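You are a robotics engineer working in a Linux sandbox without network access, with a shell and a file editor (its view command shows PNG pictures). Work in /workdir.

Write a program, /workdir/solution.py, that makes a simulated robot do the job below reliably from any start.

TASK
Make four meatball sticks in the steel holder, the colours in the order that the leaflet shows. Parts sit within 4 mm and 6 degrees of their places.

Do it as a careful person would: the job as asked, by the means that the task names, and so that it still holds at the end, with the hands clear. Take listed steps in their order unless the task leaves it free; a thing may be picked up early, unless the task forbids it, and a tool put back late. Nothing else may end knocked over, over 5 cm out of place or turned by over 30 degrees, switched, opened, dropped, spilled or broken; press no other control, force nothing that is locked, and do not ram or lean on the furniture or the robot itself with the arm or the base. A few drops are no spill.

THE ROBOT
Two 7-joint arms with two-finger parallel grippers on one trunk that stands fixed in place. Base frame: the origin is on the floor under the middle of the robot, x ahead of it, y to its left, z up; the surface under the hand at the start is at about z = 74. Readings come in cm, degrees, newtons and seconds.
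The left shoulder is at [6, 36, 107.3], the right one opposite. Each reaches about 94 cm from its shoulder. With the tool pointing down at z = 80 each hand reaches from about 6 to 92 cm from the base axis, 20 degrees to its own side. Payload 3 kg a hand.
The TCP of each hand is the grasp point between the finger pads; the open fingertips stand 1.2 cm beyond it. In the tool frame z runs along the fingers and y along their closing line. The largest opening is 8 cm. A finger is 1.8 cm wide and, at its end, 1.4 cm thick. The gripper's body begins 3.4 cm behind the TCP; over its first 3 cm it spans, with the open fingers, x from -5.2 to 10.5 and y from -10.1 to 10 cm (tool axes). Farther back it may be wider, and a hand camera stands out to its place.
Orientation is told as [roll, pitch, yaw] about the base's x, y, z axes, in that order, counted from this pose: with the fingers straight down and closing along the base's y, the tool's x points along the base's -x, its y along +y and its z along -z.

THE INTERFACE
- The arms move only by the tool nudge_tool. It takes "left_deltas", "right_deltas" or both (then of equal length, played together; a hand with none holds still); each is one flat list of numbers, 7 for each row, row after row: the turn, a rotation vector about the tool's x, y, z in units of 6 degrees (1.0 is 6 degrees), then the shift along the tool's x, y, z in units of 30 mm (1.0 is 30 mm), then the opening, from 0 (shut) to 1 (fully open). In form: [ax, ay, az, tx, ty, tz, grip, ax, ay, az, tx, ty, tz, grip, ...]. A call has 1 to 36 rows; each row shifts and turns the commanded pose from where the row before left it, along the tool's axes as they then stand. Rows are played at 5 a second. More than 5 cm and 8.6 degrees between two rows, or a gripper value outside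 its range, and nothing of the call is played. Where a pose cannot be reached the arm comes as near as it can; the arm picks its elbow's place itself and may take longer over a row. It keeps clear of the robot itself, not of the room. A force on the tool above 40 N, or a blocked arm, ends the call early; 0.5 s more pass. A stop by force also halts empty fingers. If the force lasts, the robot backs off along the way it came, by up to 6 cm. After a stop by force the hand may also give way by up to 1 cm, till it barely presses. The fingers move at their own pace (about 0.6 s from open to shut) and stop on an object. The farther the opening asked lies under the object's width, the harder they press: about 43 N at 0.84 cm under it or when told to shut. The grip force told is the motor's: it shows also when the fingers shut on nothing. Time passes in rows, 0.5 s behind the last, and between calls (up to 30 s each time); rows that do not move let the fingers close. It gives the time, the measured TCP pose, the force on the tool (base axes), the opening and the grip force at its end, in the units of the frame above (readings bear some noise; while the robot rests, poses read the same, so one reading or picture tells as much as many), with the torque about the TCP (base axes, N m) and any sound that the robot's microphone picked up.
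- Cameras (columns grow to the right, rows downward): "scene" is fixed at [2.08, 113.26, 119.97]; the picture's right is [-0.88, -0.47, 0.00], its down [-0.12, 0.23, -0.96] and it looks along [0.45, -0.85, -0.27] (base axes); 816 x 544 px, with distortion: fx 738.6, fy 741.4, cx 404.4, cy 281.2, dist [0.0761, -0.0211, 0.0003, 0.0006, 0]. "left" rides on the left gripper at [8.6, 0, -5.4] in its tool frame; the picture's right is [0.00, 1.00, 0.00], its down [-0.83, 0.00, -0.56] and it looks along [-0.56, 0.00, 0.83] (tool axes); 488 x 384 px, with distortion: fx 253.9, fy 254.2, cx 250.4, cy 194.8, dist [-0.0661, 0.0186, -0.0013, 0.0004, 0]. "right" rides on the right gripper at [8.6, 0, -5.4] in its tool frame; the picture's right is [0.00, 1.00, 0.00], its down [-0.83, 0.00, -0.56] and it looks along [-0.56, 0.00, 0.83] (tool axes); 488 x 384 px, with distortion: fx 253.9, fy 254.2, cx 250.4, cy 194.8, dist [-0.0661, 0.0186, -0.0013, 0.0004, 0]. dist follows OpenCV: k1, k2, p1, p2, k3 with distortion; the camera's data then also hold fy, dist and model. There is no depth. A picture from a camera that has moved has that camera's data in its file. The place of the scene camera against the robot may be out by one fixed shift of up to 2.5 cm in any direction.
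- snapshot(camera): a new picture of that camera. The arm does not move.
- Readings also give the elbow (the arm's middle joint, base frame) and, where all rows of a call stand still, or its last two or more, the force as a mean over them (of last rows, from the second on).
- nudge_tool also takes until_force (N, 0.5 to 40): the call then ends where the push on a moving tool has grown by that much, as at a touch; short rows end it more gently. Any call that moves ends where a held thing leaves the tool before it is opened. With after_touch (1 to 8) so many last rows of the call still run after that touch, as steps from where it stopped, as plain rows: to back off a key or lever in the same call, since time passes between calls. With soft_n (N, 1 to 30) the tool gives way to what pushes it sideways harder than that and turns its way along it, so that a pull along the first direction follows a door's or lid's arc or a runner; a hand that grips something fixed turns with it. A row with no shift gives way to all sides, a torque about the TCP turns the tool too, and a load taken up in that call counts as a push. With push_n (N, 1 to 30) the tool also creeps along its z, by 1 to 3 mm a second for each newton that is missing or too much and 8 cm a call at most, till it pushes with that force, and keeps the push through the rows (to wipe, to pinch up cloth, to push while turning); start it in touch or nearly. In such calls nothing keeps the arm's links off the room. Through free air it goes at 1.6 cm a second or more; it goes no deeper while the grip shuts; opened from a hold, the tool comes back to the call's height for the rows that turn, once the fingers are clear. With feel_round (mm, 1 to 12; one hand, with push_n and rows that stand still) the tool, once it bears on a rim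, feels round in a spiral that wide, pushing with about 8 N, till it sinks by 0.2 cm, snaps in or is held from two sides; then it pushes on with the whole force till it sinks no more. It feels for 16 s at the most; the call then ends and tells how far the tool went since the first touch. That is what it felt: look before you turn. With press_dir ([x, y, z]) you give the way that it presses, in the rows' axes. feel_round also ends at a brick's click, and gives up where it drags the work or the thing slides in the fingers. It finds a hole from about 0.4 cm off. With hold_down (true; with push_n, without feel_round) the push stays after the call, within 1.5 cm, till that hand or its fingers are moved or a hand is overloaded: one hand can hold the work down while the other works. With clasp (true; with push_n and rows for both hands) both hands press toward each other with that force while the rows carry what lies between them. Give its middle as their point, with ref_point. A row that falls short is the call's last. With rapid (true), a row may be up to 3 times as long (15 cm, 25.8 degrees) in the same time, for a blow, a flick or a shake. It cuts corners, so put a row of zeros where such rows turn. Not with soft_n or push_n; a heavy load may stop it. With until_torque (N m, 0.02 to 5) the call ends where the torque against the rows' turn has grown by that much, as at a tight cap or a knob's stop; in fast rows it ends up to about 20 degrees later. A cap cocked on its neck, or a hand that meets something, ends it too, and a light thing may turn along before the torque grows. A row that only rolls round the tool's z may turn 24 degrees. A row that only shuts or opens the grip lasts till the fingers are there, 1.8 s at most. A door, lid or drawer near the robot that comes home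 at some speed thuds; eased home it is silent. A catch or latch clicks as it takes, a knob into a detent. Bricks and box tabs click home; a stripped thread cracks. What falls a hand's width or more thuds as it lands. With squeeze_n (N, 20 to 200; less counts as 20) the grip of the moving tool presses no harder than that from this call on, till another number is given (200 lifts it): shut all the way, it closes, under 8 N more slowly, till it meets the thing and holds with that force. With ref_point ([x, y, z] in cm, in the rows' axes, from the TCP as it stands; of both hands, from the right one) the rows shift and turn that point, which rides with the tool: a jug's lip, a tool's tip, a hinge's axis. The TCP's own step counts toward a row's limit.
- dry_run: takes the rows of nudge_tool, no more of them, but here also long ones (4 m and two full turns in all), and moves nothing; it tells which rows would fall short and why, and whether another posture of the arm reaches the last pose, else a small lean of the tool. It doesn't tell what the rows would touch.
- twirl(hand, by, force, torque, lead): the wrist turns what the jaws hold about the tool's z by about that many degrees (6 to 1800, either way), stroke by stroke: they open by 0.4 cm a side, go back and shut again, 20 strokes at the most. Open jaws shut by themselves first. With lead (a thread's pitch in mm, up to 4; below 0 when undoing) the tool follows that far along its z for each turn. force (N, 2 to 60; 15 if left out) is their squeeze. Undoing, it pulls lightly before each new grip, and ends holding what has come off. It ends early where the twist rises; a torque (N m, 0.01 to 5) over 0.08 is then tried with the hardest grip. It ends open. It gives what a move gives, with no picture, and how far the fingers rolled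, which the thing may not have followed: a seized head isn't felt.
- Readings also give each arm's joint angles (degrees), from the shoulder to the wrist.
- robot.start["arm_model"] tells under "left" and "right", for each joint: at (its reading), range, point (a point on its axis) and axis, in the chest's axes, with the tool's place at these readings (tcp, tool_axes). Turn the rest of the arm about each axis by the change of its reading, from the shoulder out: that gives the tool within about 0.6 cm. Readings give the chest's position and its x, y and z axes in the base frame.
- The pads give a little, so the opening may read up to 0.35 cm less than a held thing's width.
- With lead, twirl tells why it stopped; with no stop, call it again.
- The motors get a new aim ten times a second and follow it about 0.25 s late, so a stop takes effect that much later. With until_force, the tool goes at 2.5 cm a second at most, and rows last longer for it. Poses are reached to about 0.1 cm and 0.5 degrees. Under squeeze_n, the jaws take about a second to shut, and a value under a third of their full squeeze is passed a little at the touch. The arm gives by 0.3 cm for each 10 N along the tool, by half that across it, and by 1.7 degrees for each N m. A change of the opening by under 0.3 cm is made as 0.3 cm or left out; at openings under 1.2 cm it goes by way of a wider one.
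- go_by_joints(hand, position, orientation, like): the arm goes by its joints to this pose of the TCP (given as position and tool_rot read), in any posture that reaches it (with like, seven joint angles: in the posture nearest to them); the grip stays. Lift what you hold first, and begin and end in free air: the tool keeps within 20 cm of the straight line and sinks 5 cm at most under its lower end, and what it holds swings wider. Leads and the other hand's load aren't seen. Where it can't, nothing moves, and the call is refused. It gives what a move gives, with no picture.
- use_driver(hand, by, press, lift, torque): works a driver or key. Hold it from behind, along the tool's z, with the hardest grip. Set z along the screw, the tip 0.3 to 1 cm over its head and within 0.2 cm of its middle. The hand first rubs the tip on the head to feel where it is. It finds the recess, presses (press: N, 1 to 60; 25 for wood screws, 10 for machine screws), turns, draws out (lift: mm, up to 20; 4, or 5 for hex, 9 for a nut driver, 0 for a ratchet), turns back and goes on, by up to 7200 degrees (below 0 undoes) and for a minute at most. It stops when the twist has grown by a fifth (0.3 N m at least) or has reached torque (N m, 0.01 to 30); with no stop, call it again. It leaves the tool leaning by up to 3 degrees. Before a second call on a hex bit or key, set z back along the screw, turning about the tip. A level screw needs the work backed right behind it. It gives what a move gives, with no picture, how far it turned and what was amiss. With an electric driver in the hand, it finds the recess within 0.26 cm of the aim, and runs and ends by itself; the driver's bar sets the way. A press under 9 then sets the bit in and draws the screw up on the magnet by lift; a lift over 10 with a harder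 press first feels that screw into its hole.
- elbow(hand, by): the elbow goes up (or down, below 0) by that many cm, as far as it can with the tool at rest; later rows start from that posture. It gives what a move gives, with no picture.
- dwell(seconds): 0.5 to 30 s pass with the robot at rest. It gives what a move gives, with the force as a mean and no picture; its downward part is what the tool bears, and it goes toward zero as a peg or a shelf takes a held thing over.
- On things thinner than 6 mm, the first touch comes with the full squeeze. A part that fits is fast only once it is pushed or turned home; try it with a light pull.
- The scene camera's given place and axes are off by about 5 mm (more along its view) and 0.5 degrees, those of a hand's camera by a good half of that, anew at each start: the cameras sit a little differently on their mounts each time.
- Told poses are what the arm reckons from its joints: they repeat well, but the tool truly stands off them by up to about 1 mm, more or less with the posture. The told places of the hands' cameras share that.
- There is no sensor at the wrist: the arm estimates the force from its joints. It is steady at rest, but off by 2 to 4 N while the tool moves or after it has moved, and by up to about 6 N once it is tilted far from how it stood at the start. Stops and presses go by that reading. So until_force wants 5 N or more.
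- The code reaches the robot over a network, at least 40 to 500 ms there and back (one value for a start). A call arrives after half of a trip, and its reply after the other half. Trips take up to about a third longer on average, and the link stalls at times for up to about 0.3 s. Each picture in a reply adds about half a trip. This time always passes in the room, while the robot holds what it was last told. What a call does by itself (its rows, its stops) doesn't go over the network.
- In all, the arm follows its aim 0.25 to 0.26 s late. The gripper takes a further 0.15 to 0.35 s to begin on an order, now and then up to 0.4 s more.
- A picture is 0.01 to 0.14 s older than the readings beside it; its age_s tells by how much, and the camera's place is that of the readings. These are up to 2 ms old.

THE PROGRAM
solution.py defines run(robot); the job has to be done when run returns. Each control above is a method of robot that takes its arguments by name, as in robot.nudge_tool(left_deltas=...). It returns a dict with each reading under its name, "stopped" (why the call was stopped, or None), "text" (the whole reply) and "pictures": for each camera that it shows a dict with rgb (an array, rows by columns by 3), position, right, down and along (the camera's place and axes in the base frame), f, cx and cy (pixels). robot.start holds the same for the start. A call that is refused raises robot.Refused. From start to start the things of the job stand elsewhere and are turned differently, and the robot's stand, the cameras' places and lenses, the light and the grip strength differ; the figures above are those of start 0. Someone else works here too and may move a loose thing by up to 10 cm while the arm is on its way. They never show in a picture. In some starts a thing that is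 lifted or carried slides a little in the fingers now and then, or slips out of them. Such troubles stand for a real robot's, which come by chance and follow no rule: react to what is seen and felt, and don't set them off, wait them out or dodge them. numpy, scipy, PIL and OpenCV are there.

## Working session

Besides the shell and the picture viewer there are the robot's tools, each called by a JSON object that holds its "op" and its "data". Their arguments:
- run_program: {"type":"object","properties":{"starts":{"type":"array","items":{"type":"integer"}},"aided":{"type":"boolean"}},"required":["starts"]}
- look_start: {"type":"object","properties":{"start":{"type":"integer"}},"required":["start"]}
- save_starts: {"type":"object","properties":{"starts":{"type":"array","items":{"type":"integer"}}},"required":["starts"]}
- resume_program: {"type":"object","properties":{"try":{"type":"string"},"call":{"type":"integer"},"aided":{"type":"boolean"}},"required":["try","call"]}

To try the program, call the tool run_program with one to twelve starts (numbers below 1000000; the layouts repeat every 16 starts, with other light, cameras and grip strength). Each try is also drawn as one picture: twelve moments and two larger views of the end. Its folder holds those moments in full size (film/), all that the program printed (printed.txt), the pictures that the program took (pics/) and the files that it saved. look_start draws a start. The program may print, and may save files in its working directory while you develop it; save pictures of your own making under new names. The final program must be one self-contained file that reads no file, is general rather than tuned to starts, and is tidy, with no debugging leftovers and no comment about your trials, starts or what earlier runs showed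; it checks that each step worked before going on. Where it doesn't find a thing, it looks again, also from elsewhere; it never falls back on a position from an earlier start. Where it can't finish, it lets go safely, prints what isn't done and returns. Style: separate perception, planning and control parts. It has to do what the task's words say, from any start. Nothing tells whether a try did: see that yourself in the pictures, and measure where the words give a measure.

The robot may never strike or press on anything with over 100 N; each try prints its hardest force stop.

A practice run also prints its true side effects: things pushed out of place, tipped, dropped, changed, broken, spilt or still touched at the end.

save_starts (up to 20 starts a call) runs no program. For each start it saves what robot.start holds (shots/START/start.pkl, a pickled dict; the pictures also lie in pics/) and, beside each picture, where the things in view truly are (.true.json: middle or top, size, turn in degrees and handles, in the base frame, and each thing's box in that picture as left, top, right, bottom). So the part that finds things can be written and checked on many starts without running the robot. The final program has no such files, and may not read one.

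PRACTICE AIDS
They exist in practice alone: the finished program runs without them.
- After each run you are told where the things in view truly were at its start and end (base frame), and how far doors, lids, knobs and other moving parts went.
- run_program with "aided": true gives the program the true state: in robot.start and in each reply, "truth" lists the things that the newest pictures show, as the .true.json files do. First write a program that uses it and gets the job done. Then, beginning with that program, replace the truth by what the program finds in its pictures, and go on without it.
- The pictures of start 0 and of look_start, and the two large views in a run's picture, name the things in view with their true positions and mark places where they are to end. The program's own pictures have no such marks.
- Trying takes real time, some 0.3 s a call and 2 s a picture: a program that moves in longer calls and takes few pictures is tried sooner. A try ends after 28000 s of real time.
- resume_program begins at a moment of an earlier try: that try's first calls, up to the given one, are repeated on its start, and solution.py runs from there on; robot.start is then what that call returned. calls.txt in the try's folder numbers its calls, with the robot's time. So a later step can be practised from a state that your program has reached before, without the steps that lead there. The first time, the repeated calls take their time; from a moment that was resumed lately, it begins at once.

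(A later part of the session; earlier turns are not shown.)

```bash
cd /workdir && cat src/e_ball.py src/f_stick.py
```

```text
# ---- balls ---------------------------------------------------------------------------

@dataclass(eq=False)
class Ball:
    centre: np.ndarray
    colour: str
    trust: float = 3.0
    distance: float = 50.0      # from which the centre was seen
    axis: np.ndarray = None     # of the hole, where that is known


def outline_rays(view, centres, angles, sizes=(1.0,)):
    """Rays (centre, angle, size) that graze balls of these relative sizes at these centres."""
    line = np.atleast_2d(centres) - view.origin
    first, second = across(line)
    ring = (np.cos(angles)[:, None] * first[:, None] + np.sin(angles)[:, None] * second[:, None])
    sine = np.clip(BALL_RADIUS * np.asarray(sizes) / np.linalg.norm(line, axis=1)[:, None], 0, 0.9)
    return (ring[:, :, None] * sine[:, None, :, None]
            + unit(line)[:, None, None] * np.sqrt(1 - sine ** 2)[:, None, :, None])


def in_plain_sight(view, centre):
    rays = outline_rays(view, centre, np.linspace(0, 2 * np.pi, 12), (0.5, 1.3))
    return view.sees(view.project(view.origin + rays)).all()


def ball_likeness(view, centres):
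    """For each centre, the share of a ball's outline that is warmer, or darker, within than without."""
    angles = np.linspace(0, 2 * np.pi, 16, endpoint=False)
    pixels = view.project(view.origin + outline_rays(view, centres, angles, (0.65, 1.3)))
    seen = view.sees(pixels).all(2) & ~is_red(sample(view.smooth, pixels[:, :, 1]))
    step = np.diff(sample(np.dstack([view.warmth + view.redness, view.lightness]), pixels), axis=2)[:, :, 0]
    warmer = (np.tanh(-step[..., 0] / 0.09) * seen).sum(1)
    darker = (np.tanh(step[..., 1] / 0.4) * seen).sum(1)
    return np.maximum(warmer, darker) / np.maximum(seen.sum(1), 0.75 * len(angles))


def fit_ball(view, centre, axis=None, doubt=3.0):
    """Fit a ball's outline near a centre. Gives the centre and the share of the outline found."""
    angles, expected = np.linspace(0, 2 * np.pi, 72, endpoint=False), centre
    image = np.dstack([30 * view.lightness, 60 * view.warmth, 90 * view.redness])
    for reach in (0.3, 0.15, 0.1):
        radius = view.matrix[0, 0] * BALL_RADIUS / np.linalg.norm(centre - view.origin)
        reach = max(reach, 2.0 / radius)
        sizes = np.linspace(1 - reach, 1 + reach, int(4 * reach * radius) + 3)
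        rays = outline_rays(view, centre, angles, sizes)[0]
        pixels = view.project(view.origin + rays)
        slope = np.linalg.norm(np.gradient(sample(image, pixels), axis=1), axis=2)
        at, strength = crest(slope)
        use = view.sees(pixels[:, [0, -1]]).all(1)
        if axis is not None:
            use &= np.abs(unit(rays[:, -1] - rays[:, 0]) @ axis) < 0.93
        if use.sum() < 16:
            return centre, 0.0
        edge = unit(rays[:, 0] + (rays[:, -1] - rays[:, 0]) * (at / (len(sizes) - 1))[:, None])[use]
        weight = np.minimum(strength[use] / 1.5, 1)

        def misses(c):
            gap = np.linalg.norm(np.cross(edge, c - view.origin), axis=1) - BALL_RADIUS
            return gap * radius / BALL_RADIUS

        centre = least_squares(lambda c: np.r_[weight * misses(c), (c - expected) / doubt], centre,
                               loss="cauchy", f_scale=0.4 + reach * radius / 8).x
    hits = (np.abs(misses(centre)) < 0.5 + 0.02 * radius) & (strength[use] > 0.5)
    return centre, hits.sum() / max(use.sum(), 30)


def face_colours(view, centre, sizes):
    """The median colour over rings round a ball's centre; None where they are all hidden."""
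    rays = outline_rays(view, centre, np.linspace(0, 2 * np.pi, 24), sizes)
    pixels = view.project(view.origin + rays.reshape(-1, 3))
    seen = view.sees(pixels)
    return np.median(sample(view.rgb, pixels[seen]), axis=0) if seen.any() else None


def ball_colour(view, centre):
    """Which kind a loose ball is; None if it has the colour of none."""
    face, ground = (face_colours(view, centre, sizes) for sizes in ((0.4, 0.6, 0.8), (1.6, 1.9, 2.2)))
    if face is None or ground is None or face[1] > 1.25 * face[0]:
        return None
    if face[0] > 1.25 * face[1] and face[0] > 1.8 * face[2]:
        return PRAWN
    whole = np.median(view.rgb[::4, ::4], axis=(0, 1))
    return FISH if face[0] > 0.78 * np.sqrt(ground.max() * whole.max()) else BLACK


def resting_place(view, centre, tray, holder):
    """The point of the line of sight to a ball at which it would rest: on the holder's plate, the tray or the table."""
    on_plate, on_tray, on_table = (view.on_level(view.project(centre), holder.origin[2] + height + BALL_HALF)
                                   for height in (PLATE_TOP, TRAY_FLOOR, 0))
    places = [on_tray if tray.outside(on_tray) < 0 else on_table] if holder.outside(on_tray) > 0.5 else []
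    to_sockets = [np.linalg.norm(socket_place(holder, k, PLATE_TOP + BALL_HALF) - on_plate) for k in range(STICKS)]
    if holder.outside(on_plate) < 0 and min(to_sockets) > 1.7:
        places.append(on_plate)
    return min(places, key=lambda place: np.linalg.norm(place - centre), default=None)


def spot_balls(view, tray, holder):
    """The balls that one picture shows at rest."""
    height, width = view.free.shape
    pixels = np.dstack(np.meshgrid(np.arange(0, width, 2.5), np.arange(0, height, 2.5)))
    centres = view.on_level(pixels, holder.origin[2] + BALL_HALF + TRAY_FLOOR)
    near = np.linalg.norm(centres - view.origin, axis=2) < 58
    score = np.zeros(near.shape)
    if near.any():
        score[near] = ball_likeness(view, centres[near])
    found = []
    for i, j in peaks(blur(score, 0.8), 7, 0.6)[:24]:
        centre, share = fit_ball(view, centres[i, j])
        place, trust = resting_place(view, centre, tray, holder), share * ball_likeness(view, centre)[0]
        if place is not None and trust > 0.55:
            distance = np.linalg.norm(place - view.origin)
            if np.linalg.norm(centre - place) < 0.14 * distance:
                found.append(Ball(place, ball_colour(view, centre), trust * max(1, 40 / distance), distance))
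    kept = []
    for ball in sorted(found, key=lambda b: -b.trust):
        if ball.colour and all(np.linalg.norm(ball.centre - b.centre) > 2.3 for b in kept):
            kept.append(ball)
    return kept


def hole_axis(view, centre, clarity=0.87):
    """The axis of a ball's hole, found as a mouth darker than its rim; None if none shows this clearly."""
    toward = unit(view.origin - centre)
    facing = np.linspace(0.3, 1, 1200)[:, None]
    turn = np.arange(len(facing))[:, None] * np.pi * (3 - np.sqrt(5))
    first, second = across(toward)
    axes = facing * toward + np.sqrt(1 - facing ** 2) * (np.cos(turn) * first + np.sin(turn) * second)
    first, second = across(axes)
    angles = np.linspace(0, 2 * np.pi, 16, endpoint=False)[:, None]
    ring = np.cos(angles) * first[:, None] + np.sin(angles) * second[:, None]
    pixels = view.project(np.stack([centre + height * axes[:, None] + radius * ring
                                    for radius, height in ((0.3, 1.12), (0.64, BALL_HALF))]))
    glint = int(0.45 * view.matrix[0, 0] / np.linalg.norm(view.origin - centre)) | 1
    matt = cv2.morphologyEx(view.lightness, cv2.MORPH_OPEN, disc(glint))
    darker = np.diff(sample(matt, pixels), axis=0)[0]
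    clear = np.tanh(darker / 0.1).mean(1) * (view.sees(pixels).mean((0, 2)) > 0.9)
    if clear.max() < clarity:
        return None
    depth = np.minimum(darker, 1.2).mean(1) * (clear > clear.max() - 0.1)
    return unit(np.maximum(depth - 0.85 * depth.max(), 0) @ axes)


def tilt_of(axis):
    """The angle of a line to the vertical."""
    return np.degrees(np.arccos(np.clip(np.abs(axis[..., 2]), 0, 1)))


def held_ball(view, ball):
    """The ball in the fingers (tool frame) as it shows now, for it may have slid or turned."""
    slides = np.array([[0.15 * slide, aside, slide] for slide in np.arange(-0.9, 0.9, 0.025)
                       for aside in np.linspace(-0.1, 0.1, 5)])
    rays = outline_rays(view, view.from_tool(ball.centre + slides), np.radians(range(0, 360, 8)), (0.95, 1.05))
    pixels = view.project(view.origin + rays)
    use = view.sees(pixels).all(2) & (np.abs(unit(rays[:, :, 1] - rays[:, :, 0])[..., 2]) < 0.93)
    step = np.diff(sample(np.dstack([view.lightness, 2 * view.warmth, 3 * view.redness]), pixels), axis=2)[:, :, 0]
    outline = (np.tanh(np.linalg.norm(step, axis=2) / 0.25) * use).sum(1) / np.maximum(use.sum(1), 1)
    centre = ball.centre + slides[(outline - 0.1 * np.linalg.norm(slides, axis=1)).argmax()]
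    axis = hole_axis(view, view.from_tool(centre), clarity=0.82)
    turned = axis is not None and abs(axis @ view.tool_axes @ ball.axis) < np.cos(np.radians(10))
    return Ball(centre, ball.colour, axis=axis @ view.tool_axes if turned else ball.axis)


def ball_shown_at(view, place):
    """Whether a ball shows about at a place on a stick."""
    centre, share = fit_ball(view, place, UP, doubt=0.5)
    aside = np.linalg.norm(np.cross(centre - place, unit(place - view.origin)))
    return share > 0.6 and aside < 0.65 and np.linalg.norm(centre - place) < 2.5


# ---- sticks --------------------------------------------------------------------------

FAINT = 0.1     # the least contrast of a stick that lies on the grey table


@dataclass(eq=False)
class Stick:
    foot: np.ndarray
    tip: np.ndarray

    @property
    def axis(self):
        return unit(self.tip - self.foot)

    @property
    def fallen(self):
        return angle_between(self.axis, UP) > 12

    def at(self, distances):
        """Points at these distances from the foot."""
        return self.foot + np.asarray(distances)[..., None] * self.axis


def stick_in_socket(holder, index):
    """How a stick should stand in a socket."""
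    return Stick(*(socket_place(holder, index, BORE_BOTTOM + length) for length in (0, STICK_LENGTH)))


def probes_beside(view, points, axis, offsets):
    """For points on a line, the points at these offsets to its sides as a camera sees it."""
    return points[:, None] + unit(np.cross(axis, points - view.origin))[:, None] * offsets[:, None]


def stick_profiles(view, points, axis, reach):
    """How much warmer than its two sides a stick-wide band is, at offsets beside each point.

    Gives that contrast (zero where hidden) and the probed points, both by point and offset.
    """
    probes = probes_beside(view, points, axis, np.arange(-reach - 0.45, reach + 0.46, 0.05))
    pixels = view.project(probes)
    warmth = ndimage.gaussian_filter1d(sample(view.warmth, pixels), 1.6, axis=1)
    seen = view.sees(pixels)
    contrast = warmth[:, 9:-9] - np.maximum(warmth[:, :-18], warmth[:, 18:])
    return np.maximum(contrast, 0) * (seen[:, 9:-9] & seen[:, :-18] & seen[:, 18:]), probes[:, 9:-9]


def fit_stick(views, stick, span=(3.5, 13.2), foot_doubt=1.0, faintest=0.18):
    """Fit a stick's line to the pictures, along a span of its length.

    Gives the stick, moved only sideways, and for each picture the share of the span that shows it.
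    """
    stations, sideways = np.linspace(*span, 32), np.array(across(stick.axis))

    def moved(shift):
        foot, tip = np.array([stick.foot, stick.tip]) + shift.reshape(2, 2) @ sideways
        return Stick(foot, foot + STICK_LENGTH * unit(tip - foot))

    shift = np.zeros(4)
    for reach in (1.2, 0.4):
        guess, rays, origins, clear = moved(shift), [], [], []
        for view in views:
            contrast, probes = stick_profiles(view, guess.at(stations), guess.axis, reach)
            middle = ndimage.gaussian_filter1d(contrast, 2.0, axis=1)
            at, _ = crest(middle)
            points = probes[:, 0] + (probes[:, 1] - probes[:, 0]) * at[:, None]
            rays.append(unit(points - view.origin))
            origins.append(view.origin[None])
            clear.append(contrast.max(1) > faintest)
        rays, origins, clear = np.array(rays), np.array(origins), np.array(clear)

        def misses(shift):
            line = moved(shift)
            return (unit(np.cross(rays, line.axis)) * (line.foot - origins)).sum(2)

        stiffness = 0.05 / np.array([foot_doubt, foot_doubt, 1.0, 1.0])
        shift = least_squares(lambda s: np.r_[misses(s)[clear], s * stiffness], shift,
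                              loss="cauchy", f_scale=reach / 8).x
    return moved(shift), ((np.abs(misses(shift)) < 0.08) & clear).mean(1)


def bamboo_end(view, points, axis, reach=0.1):
    """Where the bamboo ends along points 0.04 cm apart that run out over a stick's end.

    Gives the index of that point, the middle of the bamboo just before it, and how sharply it
    ends (1 at best).
    """
    contrast, probes = stick_profiles(view, points, axis, reach)
    strength = contrast.max(1)
    present = np.clip(strength / (0.7 * np.percentile(strength, 85) + 0.05), 0, 1)
    sums = np.r_[0, np.cumsum(present)]
    drop = (2 * sums[20:-20] - sums[:-40] - sums[40:]) / 20
    end = 20 + drop.argmax()
    at, _ = crest(ndimage.gaussian_filter1d(contrast[end - 20:end].mean(0), 2.0)[None])
    return end, probes[end, 0] + (probes[end, 1] - probes[end, 0]) * at[0], drop.max()


def rise_of(view, stick):
    """How much farther up a stick ends than its fitted line says."""
    stations = np.arange(STICK_LENGTH - 2.5, STICK_LENGTH + 4.5, 0.04)
    return stations[bamboo_end(view, stick.at(stations), stick.axis)[0]] - STICK_LENGTH


def held_stick(view, stick):
    """The stick in the fingers (tool frame) as it shows now, for it may have swung about its grip.

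    The camera lies in the plane of that swing. So a swing is told only by the foot of a stick that
    hangs along the fingers; of one held across them, only the sideways lean is taken.
    """
    length = -stick.foot @ stick.axis
    grip = stick.at(length)
    if abs(stick.axis[2]) < 0.8:
        fitted, shown = fit_stick([view], Stick(*view.from_tool([stick.foot, stick.tip])), span=(0.5, length - 1.2))
        aside = view.to_tool(fitted.foot)[1] if shown[0] > 0.3 else stick.foot[1]
        foot = np.array([stick.foot[0], aside, stick.foot[2]])
    else:
        arm = (stick.foot - grip) * [1, 0, 1]
        swings = Rotation.from_rotvec(np.arange(-0.6, 0.6, 0.04 / length)[:, None] * [0, 1, 0])
        points = view.from_tool(grip + swings.apply(arm))
        end, edge, sharpness = bamboo_end(view, points, view.tool_axes @ arm, reach=0.6)
        if sharpness < 0.5 or not view.sees(view.project(points[end + 15])):
            return stick
        foot = view.to_tool(edge - 0.85 * STICK_RADIUS * unit(points[end] - points[end - 1]))
    return Stick(foot, foot + STICK_LENGTH * unit(grip - foot))


def streaks(view, faintest=0.2):
    """A map of the pixels that belong to something thin and warmer than its two sides."""
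    return view.free * (cv2.morphologyEx(view.warmth, cv2.MORPH_TOPHAT, np.ones((13, 13))) > faintest)


def standing_sticks(views, tray, table_z):
    """The sticks that stand upright on the tray, roughly placed."""
    x, y = np.meshgrid(*(np.arange(-half, half, 0.25) for half in tray.half), indexing="ij")
    ground = tray.outer(np.dstack([x, y, 0 * x]))[..., :2]
    ridges = [streaks(view) for view in views]
    heights, score = table_z + np.arange(6.0, 14.0), np.zeros(x.shape)
    for z in heights:
        points = np.dstack([ground, np.full(x.shape, z)])
        votes = np.array([np.where(view.sees(pixels), sample(ridge, pixels), np.nan) for view, ridge
                          in zip(views, ridges) for pixels in [view.project(points)]])
        agreed = (np.nansum(votes, 0) > 1.5) & (np.nansum(1 - votes, 0) < 0.6)
        score += blur(ndimage.maximum_filter(agreed, 4).astype(np.float32), 1.0) / len(heights)
    feet = [np.r_[ground[i, j], table_z + TRAY_FLOOR] for i, j in peaks(score, 13, 0.4)]
    sticks = []
    for foot in feet:
        stick, shown = fit_stick(views, Stick(foot, foot + STICK_LENGTH * UP))
        fresh = all(np.linalg.norm(stick.at(7) - other.at(7)) > 1.5 for other in sticks)
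        if fresh and (shown > 0.5).sum() >= 2 and not stick.fallen:
            sticks.append(stick)
    return sticks


def streak_ends(mask):
    """The two end pixels of each long, straight streak in a map."""
    mask, ends = (mask > 0).astype(np.uint8), []
    for _ in range(16):
        lines = cv2.HoughLines(mask, 3, np.pi / 360, 70)
        if lines is None:
            break
        offset, angle = lines[0, 0]
        normal = np.array([np.cos(angle), np.sin(angle)])
        pixels = np.argwhere(mask)[:, ::-1]
        pixels = pixels[np.abs(pixels @ normal - offset) < 5]
        along = pixels @ [-normal[1], normal[0]]
        run = max(np.split(pixels[along.argsort()], np.flatnonzero(np.diff(np.sort(along)) > 22) + 1), key=len)
        mask[run[:, 1], run[:, 0]] = 0
        if len(run) > 50:
            way = np.linalg.svd(run - run.mean(0), full_matrices=False)[2][0]
            along = (run - run.mean(0)) @ way
            ends.append(run.mean(0) + np.outer([along.min(), along.max()], way))
    return ends


def stick_from_streak(view, pixels, support, table_z):
    """The stick, if any, whose part runs between two pixels at the heights that have the most support."""
    levels, stations = table_z + np.arange(0.2, 16.5, 0.4), np.arange(-15, 15, 0.25)
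    pairs = np.array(list(itertools.product(*view.on_level(pixels[:, None], levels[:, None]))))
    pairs = pairs[np.abs(np.linalg.norm(pairs[:, 1] - pairs[:, 0], axis=1) / STICK_LENGTH - 0.8) < 0.3]
    if len(pairs) == 0:
        return None
    part = Stick(*pairs[support(np.linspace(pairs[:, 0], pairs[:, 1], 12)).sum((0, 1)).argmax()])
    line = (part.foot + part.tip) / 2 + stations[:, None] * part.axis
    cover = ndimage.uniform_filter1d(support(line).sum(0), int(4 * STICK_LENGTH), mode="constant")
    middle = line[ndimage.gaussian_filter1d(cover, 2.0).argmax()]
    return Stick(*(middle + way * STICK_LENGTH / 2 * part.axis for way in (-1, 1)))


def fallen_sticks(views, known, table_z):
    """The sticks besides the known ones that lie or lean, roughly placed and either way round; surest first."""
    masks, guesses, found = [streaks(view, 1.3 * FAINT) * ~is_red(view.smooth) for view in views], [], []

    def support(points):
        return np.array([sample(mask, view.project(points)) for view, mask in zip(views, masks)])

    def evidence(guess):
        stick, shown = guess
        shares = np.minimum(shown, support(np.linspace(stick.foot, stick.tip)).mean(1))
        return shares[shares > 0.45].sum()

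    def account_for(stick):
        for view, mask in zip(views, masks):
            cv2.polylines(mask, [view.project(np.linspace(stick.foot, stick.tip)).astype(np.int32)], False, 0, 7)

    for stick in known:
        account_for(stick)
    for view, mask in zip(views, masks):
        sticks = [stick_from_streak(view, pixels, support, table_z) for pixels in streak_ends(mask)]
        guesses += [fit_stick(views, stick, span=(0.8, 13.2), faintest=FAINT) for stick in sticks if stick]
    while guesses and evidence(best := max(guesses, key=evidence)) > 1.3:
        account_for(stick := best[0])
        if tilt_of(stick.axis) > 12 and -1 < min(stick.foot[2], stick.tip[2]) - table_z < SOCKET_TOP + 1:
            found.append(stick)
    return found


def end_shape(view, stick):
    """How ill a stick's tip end fits a square end and a point, and how far out each would put it."""
    stations, window = np.arange(-3.4, 2.0, 0.05), np.arange(-2.0, 0.6, 0.05)
    probes = probes_beside(view, stick.at(STICK_LENGTH + stations), stick.axis, np.linspace(-0.5, 0.5, 21))
    yellow = sample(view.rgb[..., 0] - view.rgb[..., 2], view.project(probes))
    amount = yellow[:, 3:-3].mean(1) - (yellow[:, :3].mean(1) + yellow[:, -3:].mean(1)) / 2
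    shapes = np.array([np.ones(len(window)), np.minimum(0.4 - 0.6 * window / POINT_LENGTH, 1)]) * (window < 0)
    pieces = np.lib.stride_tricks.sliding_window_view(amount + 1e-6, len(window))
    likeness = unit(ndimage.gaussian_filter1d(shapes, 1.5)) @ unit(pieces).T
    return 1.002 - likeness.max(1), stations[likeness.argmax(1)] - window[0]


def measure_fallen(views, stick):
    """A fallen stick fitted to close pictures, or None; and whether it is sure which end is the point."""
    stick, shown = fit_stick(views, stick, span=(1.0, 13.0), faintest=FAINT)
    if shown.min() < 0.5 or not stick.fallen:
        return None, False
    ways = [stick, Stick(stick.tip, stick.foot)]
    misfit, beyond = np.moveaxis([[end_shape(view, way) for view in views] for way in ways], 2, 0)
    pointed = np.log(misfit[..., 0] / misfit[..., 1]).sum(1)
    end, *best = np.unravel_index(misfit.argmin(), misfit.shape)
    ends = ways[end].at(beyond[(end, *best)] + np.array([0, STICK_LENGTH]))
    return Stick(*ends if pointed.argmax() == end else ends[::-1]), np.ptp(pointed) > 2.0
```

```bash
cd /workdir && cat src/g_leaflet.py src/h_scene.py src/j_arm.py
```

```text
# ---- leaflet -------------------------------------------------------------------------

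def even_row(score):
    """The best four peaks of a map that stand side by side at even gaps, from left to right; or None."""
    rows = []
    for row in itertools.combinations(sorted(map(tuple, peaks(score, 25, 0.55)[:16]), key=lambda p: p[1]), STICKS):
        gaps = np.diff(row, axis=0)
        if np.abs(gaps - gaps.mean(0)).max() < 5 and np.abs(gaps[:, 0]).max() < 10 and 26 < gaps[:, 1].mean() < 42:
            rows.append(np.array(row))
    return max(rows, key=lambda row: score[tuple(row.T)].sum(), default=None)


def read_leaflet(view, foot):
    """The colours of each stick, from the red end and from the bottom up, and the rays to the sticks.

    The picture is laid flat on a leaning plane through the foot point, and the drawing of the
    finished job is found as four stacks of three balls in an even row. Gives None if it is unclear.
    """
    aside, upward = np.meshgrid(np.arange(-24, 24, 0.1), np.arange(-6, 24, 0.1))
    slope = heading(0) * np.sin(LEAFLET_LEAN) + UP * np.cos(LEAFLET_LEAN)
    plane = foot + aside[..., None] * heading(-90) + upward[..., None] * slope
    pixels = view.project(plane)
    seen = view.sees(pixels).astype(np.float32)
    light, warmth, redness = (sample(m, pixels) for m in (view.lightness, view.warmth, view.redness))
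    shade = blur(ndimage.grey_closing(light, 51), 6) - light
    paper = (shade < 0.12) * seen
    warmth, redness = (m - blur(m * paper, 25) / (blur(paper, 25) + 1e-6) for m in (warmth, redness))
    kinds = {PRAWN: warmth > 0.45, BLACK: (shade > 0.6) & (warmth < 0.3),
             FISH: (warmth > 0.05) & (warmth < 0.4) & (shade < 0.6)}
    shares = np.array([blur(mask * seen, 2.5) for mask in kinds.values()])
    ball, margin = shares.max(0), blur(paper, 2.5)

    steps = np.array([(rise, slant) for rise in range(10, 18) for slant in (-1, 0, 1)])
    stacks = np.array([ball + np.roll(ball, step, (0, 1)) + np.roll(ball, -step, (0, 1)) for step in steps])
    score = stacks.max(0) / LAYERS * np.minimum(np.roll(margin, 15, 1), np.roll(margin, -15, 1))
    middles = even_row(blur(score, 1.5))
    if middles is None:
        return None

    order = []
    for middle in middles:
        step = steps[stacks[:, middle[0], middle[1]].argmax()]
        sites = [shares[(slice(None), *(middle + k * step))] for k in (-1, 0, 1)]
        if min(site.max() for site in sites) < 0.55:
            return None
        order.append([list(kinds)[site.argmax()] for site in sites])
    red = (redness > 0.25) & (redness > 0.75 * warmth)
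    marks = [red[max(i - 45, 0):i - 18, max(j + way * 18 - 16, 0):j + way * 18 + 16].sum()
             for way, (i, j) in ((-1, middles[0]), (1, middles[-1]))]
    if max(marks) < 8 + 3 * min(marks):
        return None
    return order if marks[0] > marks[1] else order[::-1], unit(plane[tuple(middles.T)] - view.origin)


def meeting_point(first, first_ray, second, second_ray):
    """Where the rays from two places come nearest to each other."""
    a, b = np.linalg.lstsq(np.c_[first_ray, -second_ray], second - first, rcond=None)[0]
    return (first + a * first_ray + second + b * second_ray) / 2


def locate_leaflet(sightings, table_z):
    """The frame of the leaflet's lower edge, from (origin, rays to the drawn sticks) of two views."""
    (first, first_rays), (second, second_rays) = sightings
    points = np.array([meeting_point(first, a, second, b) for a, b in zip(first_rays, second_rays)])
    feet = points - (points[:, 2:] - table_z) * [np.tan(LEAFLET_LEAN), 0, 1]
    leftward = unit(np.polyfit(range(STICKS), feet, 1)[0] * -1)
    return Frame(feet.mean(0) - 1.9 * leftward, bearing(leftward), np.array([LEAFLET_HALF, 0]))


# ---- what is known of the table --------------------------------------------------------

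@dataclass
class Scene:
    tray: Frame
    holder: Frame
    leaflet: Frame                                  # its lower edge
    balls: list = field(default_factory=list)       # loose ones
    sticks: list = field(default_factory=list)      # loose ones
    stands: list = field(default_factory=list)
    seated: dict = field(default_factory=dict)      # socket -> its stick
    stacks: list = field(default_factory=lambda: [[] for _ in range(STICKS)])
    mishaps: list = field(default_factory=list)     # poses from which a look or a grip failed

    @property
    def table_z(self):
        return self.holder.origin[2]

    @property
    def back(self):
        """The x from which on the leaflet and the shelves may stand, behind the tray."""
        return self.tray.origin[0] + self.tray.half[1] + 2.5

    def behind_leaflet(self, points):
        """Whether one of the points lies behind the leaflet's face."""
        x, y, z = self.leaflet.inner(points).T
        return ((np.abs(x) < self.leaflet.half[0]) & (y < -z * np.tan(LEAFLET_LEAN))).any()

    def behind_stack(self, view, point):
        """Whether the line of sight to a point passes through a ball on a stick."""
        places = [socket_place(self.holder, index, layer_height(layer))
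                  for index, stack in enumerate(self.stacks) for layer in range(len(stack))]
        return any(np.linalg.norm(np.cross(place - point, unit(view.origin - point))) < BALL_RADIUS for place in places)

    def ground(self, points):
        return self.table_z + np.maximum(TRAY_FLOOR * (self.tray.outside(points) < 0),
                                         PLATE_TOP * (self.holder.outside(points) < 0))

    @property
    def known_sticks(self):
        return [*self.sticks, *self.seated.values()]

    @property
    def sticks_missing(self):
        return STICKS - len(self.known_sticks)

    def move_holder(self, holder):
        self.holder, self.seated = holder, {index: stick_in_socket(holder, index) for index in self.seated}

    def note_sticks(self, seen):
        """Take in those of the sticks seen that are loose and new, as long as some are missing."""
        for stick in seen:
            new = all(np.linalg.norm((stick.at(7) - other.at(7))[:2]) > 2.5 or stick.fallen != other.fallen
                      for other in self.known_sticks)
            loose = stick.fallen or self.holder.outside(stick.at(5)) > 0
            if self.sticks_missing > 0 and new and loose and not self.behind_leaflet(stick.at([2.5, 11.5])):
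                self.sticks.append(stick)

    def note_balls(self, view):
        """Take in what a picture shows of the loose balls; gives those that it shows."""
        shown = []
        for seen in spot_balls(view, self.tray, self.holder):
            if self.behind_leaflet(np.linspace(view.origin, seen.centre)) or self.behind_stack(view, seen.centre):
                continue
            known = min(self.balls, key=lambda b: np.linalg.norm(b.centre - seen.centre), default=None)
            if known is None or np.linalg.norm(known.centre - seen.centre) > 1.8:
                self.balls.append(known := seen)
            else:
                known.trust = min(known.trust + seen.trust, 3.0)
                if seen.distance < known.distance + 8:
                    known.centre, known.colour, known.distance = seen.centre, seen.colour, seen.distance
            shown.append(known)
        for ball in self.balls:
            distance = np.linalg.norm(ball.centre - view.origin)
            if ball not in shown and distance < 50 and in_plain_sight(view, ball.centre):
                ball.trust -= 3.0 if distance < 20 and not self.behind_stack(view, ball.centre) else 0.5
        self.balls = [ball for ball in self.balls if ball.trust > 0]
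        return shown


# ======================================================================================
# Control
# ======================================================================================

class Setback(Exception):
    """A step did not work out; it can be tried anew."""


class Arm:
    """One arm with its gripper and its camera."""

    def __init__(self, robot, side):
        self.robot, self.side = robot, side
        self.mount_error = np.zeros(6)
        self.order = MAX_OPENING    # the opening asked
        self.held = None            # the ball or stick in the fingers, in the tool's frame
        self.first_posture = list(robot.start[f"{side}_joint angles"])
        self._read(robot.start)

    def _read(self, reply):
        self.pose = np.r_[reply[f"{self.side}_position"], reply[f"{self.side}_tool_rot"]].astype(float)
        middle = bearing(self.pose[:3] - SHOULDER[self.side]) + np.mean(YAW_RANGE[self.side])
        self.pose[5] = middle + (self.pose[5] - middle + 180) % 360 - 180
        self.width = reply[f"{self.side}_width"]
        if self.held and (self.width < 0.15 or "left the tool" in (reply["stopped"] or "")):
            self.open(max(self.width + 1, STICK_OPENING))
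            raise Setback(f"a part slipped out of the {self.side} hand")

    def to_tool(self, point):
        return (point - self.pose[:3]) @ axes_of(self.pose)

    def from_tool(self, point):
        return self.pose[:3] + axes_of(self.pose) @ point

    def _rows(self, way, step, turn):
        poses = [self.pose]
        for pose in way:
            poses += list(between(poses[-1], pose, step, turn))
        return [[*Rotation.from_matrix(axes_of(a).T @ axes_of(b)).as_rotvec(degrees=True) / 6,
                 *(b[:3] - a[:3]) @ axes_of(a) / 3, self.order / MAX_OPENING] for a, b in zip(poses, poses[1:])]

    def _play(self, rows, **options):
        """Play rows of nudge_tool; gives whether they ran to their end."""
        for first in range(0, len(rows), 36):
            deltas = {f"{self.side}_deltas": np.ravel(rows[first:first + 36]).tolist()}
            reply = self.robot.nudge_tool(**deltas, **options)
            self._read(reply)
            if reply["stopped"]:
                return False
        return True

    def can_go(self, way):
        rows = self._rows(way, 12, 30)[:36]
        reply = self.robot.dry_run(**{f"{self.side}_deltas": np.ravel(rows).tolist()})
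        return "fall short" not in reply["text"]

    def move(self, *way, opening=None):
        """Go through free air along these poses."""
        self.order = self.order if opening is None else opening
        done = self._play(self._rows(way, 3.0, 8.0))
        if not done or np.linalg.norm(self.pose[:3] - way[-1][:3]) > 1.5:
            raise Setback(f"the {self.side} hand did not get through")

    def unwind(self, *way):
        """Follow a way into the open as well as the joints allow, then park in the arm's first posture."""
        if not self._play(self._rows(way, 3.0, 8.0)):
            raise Setback(f"the {self.side} hand did not get through")
        place, turn = PARK[self.side].reshape(2, 3).tolist()
        try:
            self._read(self.robot.go_by_joints(hand=self.side, position=place, orientation=turn,
                                               like=self.first_posture))
        except self.robot.Refused:
            print(f"the {self.side} arm keeps its posture")

    def settle(self, pose, opening=None):
        """Go to a pose and take out what is left of the error."""
        for _ in range(3):
            self.move(pose, opening=opening)
            if np.linalg.norm(self.pose[:3] - pose[:3]) < 0.13 and np.abs(self.pose[3:] - pose[3:]).max() < 0.7:
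                break

    def feel_way(self, *way, force=7.0, step=0.45):
        """Go slowly along these poses, up to a touch; gives whether they were gone to their end."""
        return self._play(self._rows(way, step, 3.0), until_force=force)

    def shut(self):
        self.order = 0.0
        self._play([[0.0] * 7], squeeze_n=SQUEEZE)

    def open(self, opening):
        self.order, self.held = opening, None
        self._play([[0.0] * 6 + [opening / MAX_OPENING]] * 2)

    def look(self):
        picture = self.robot.snapshot(camera=self.side)["pictures"][self.side]
        return View(picture, self.width, self.mount_error)
```

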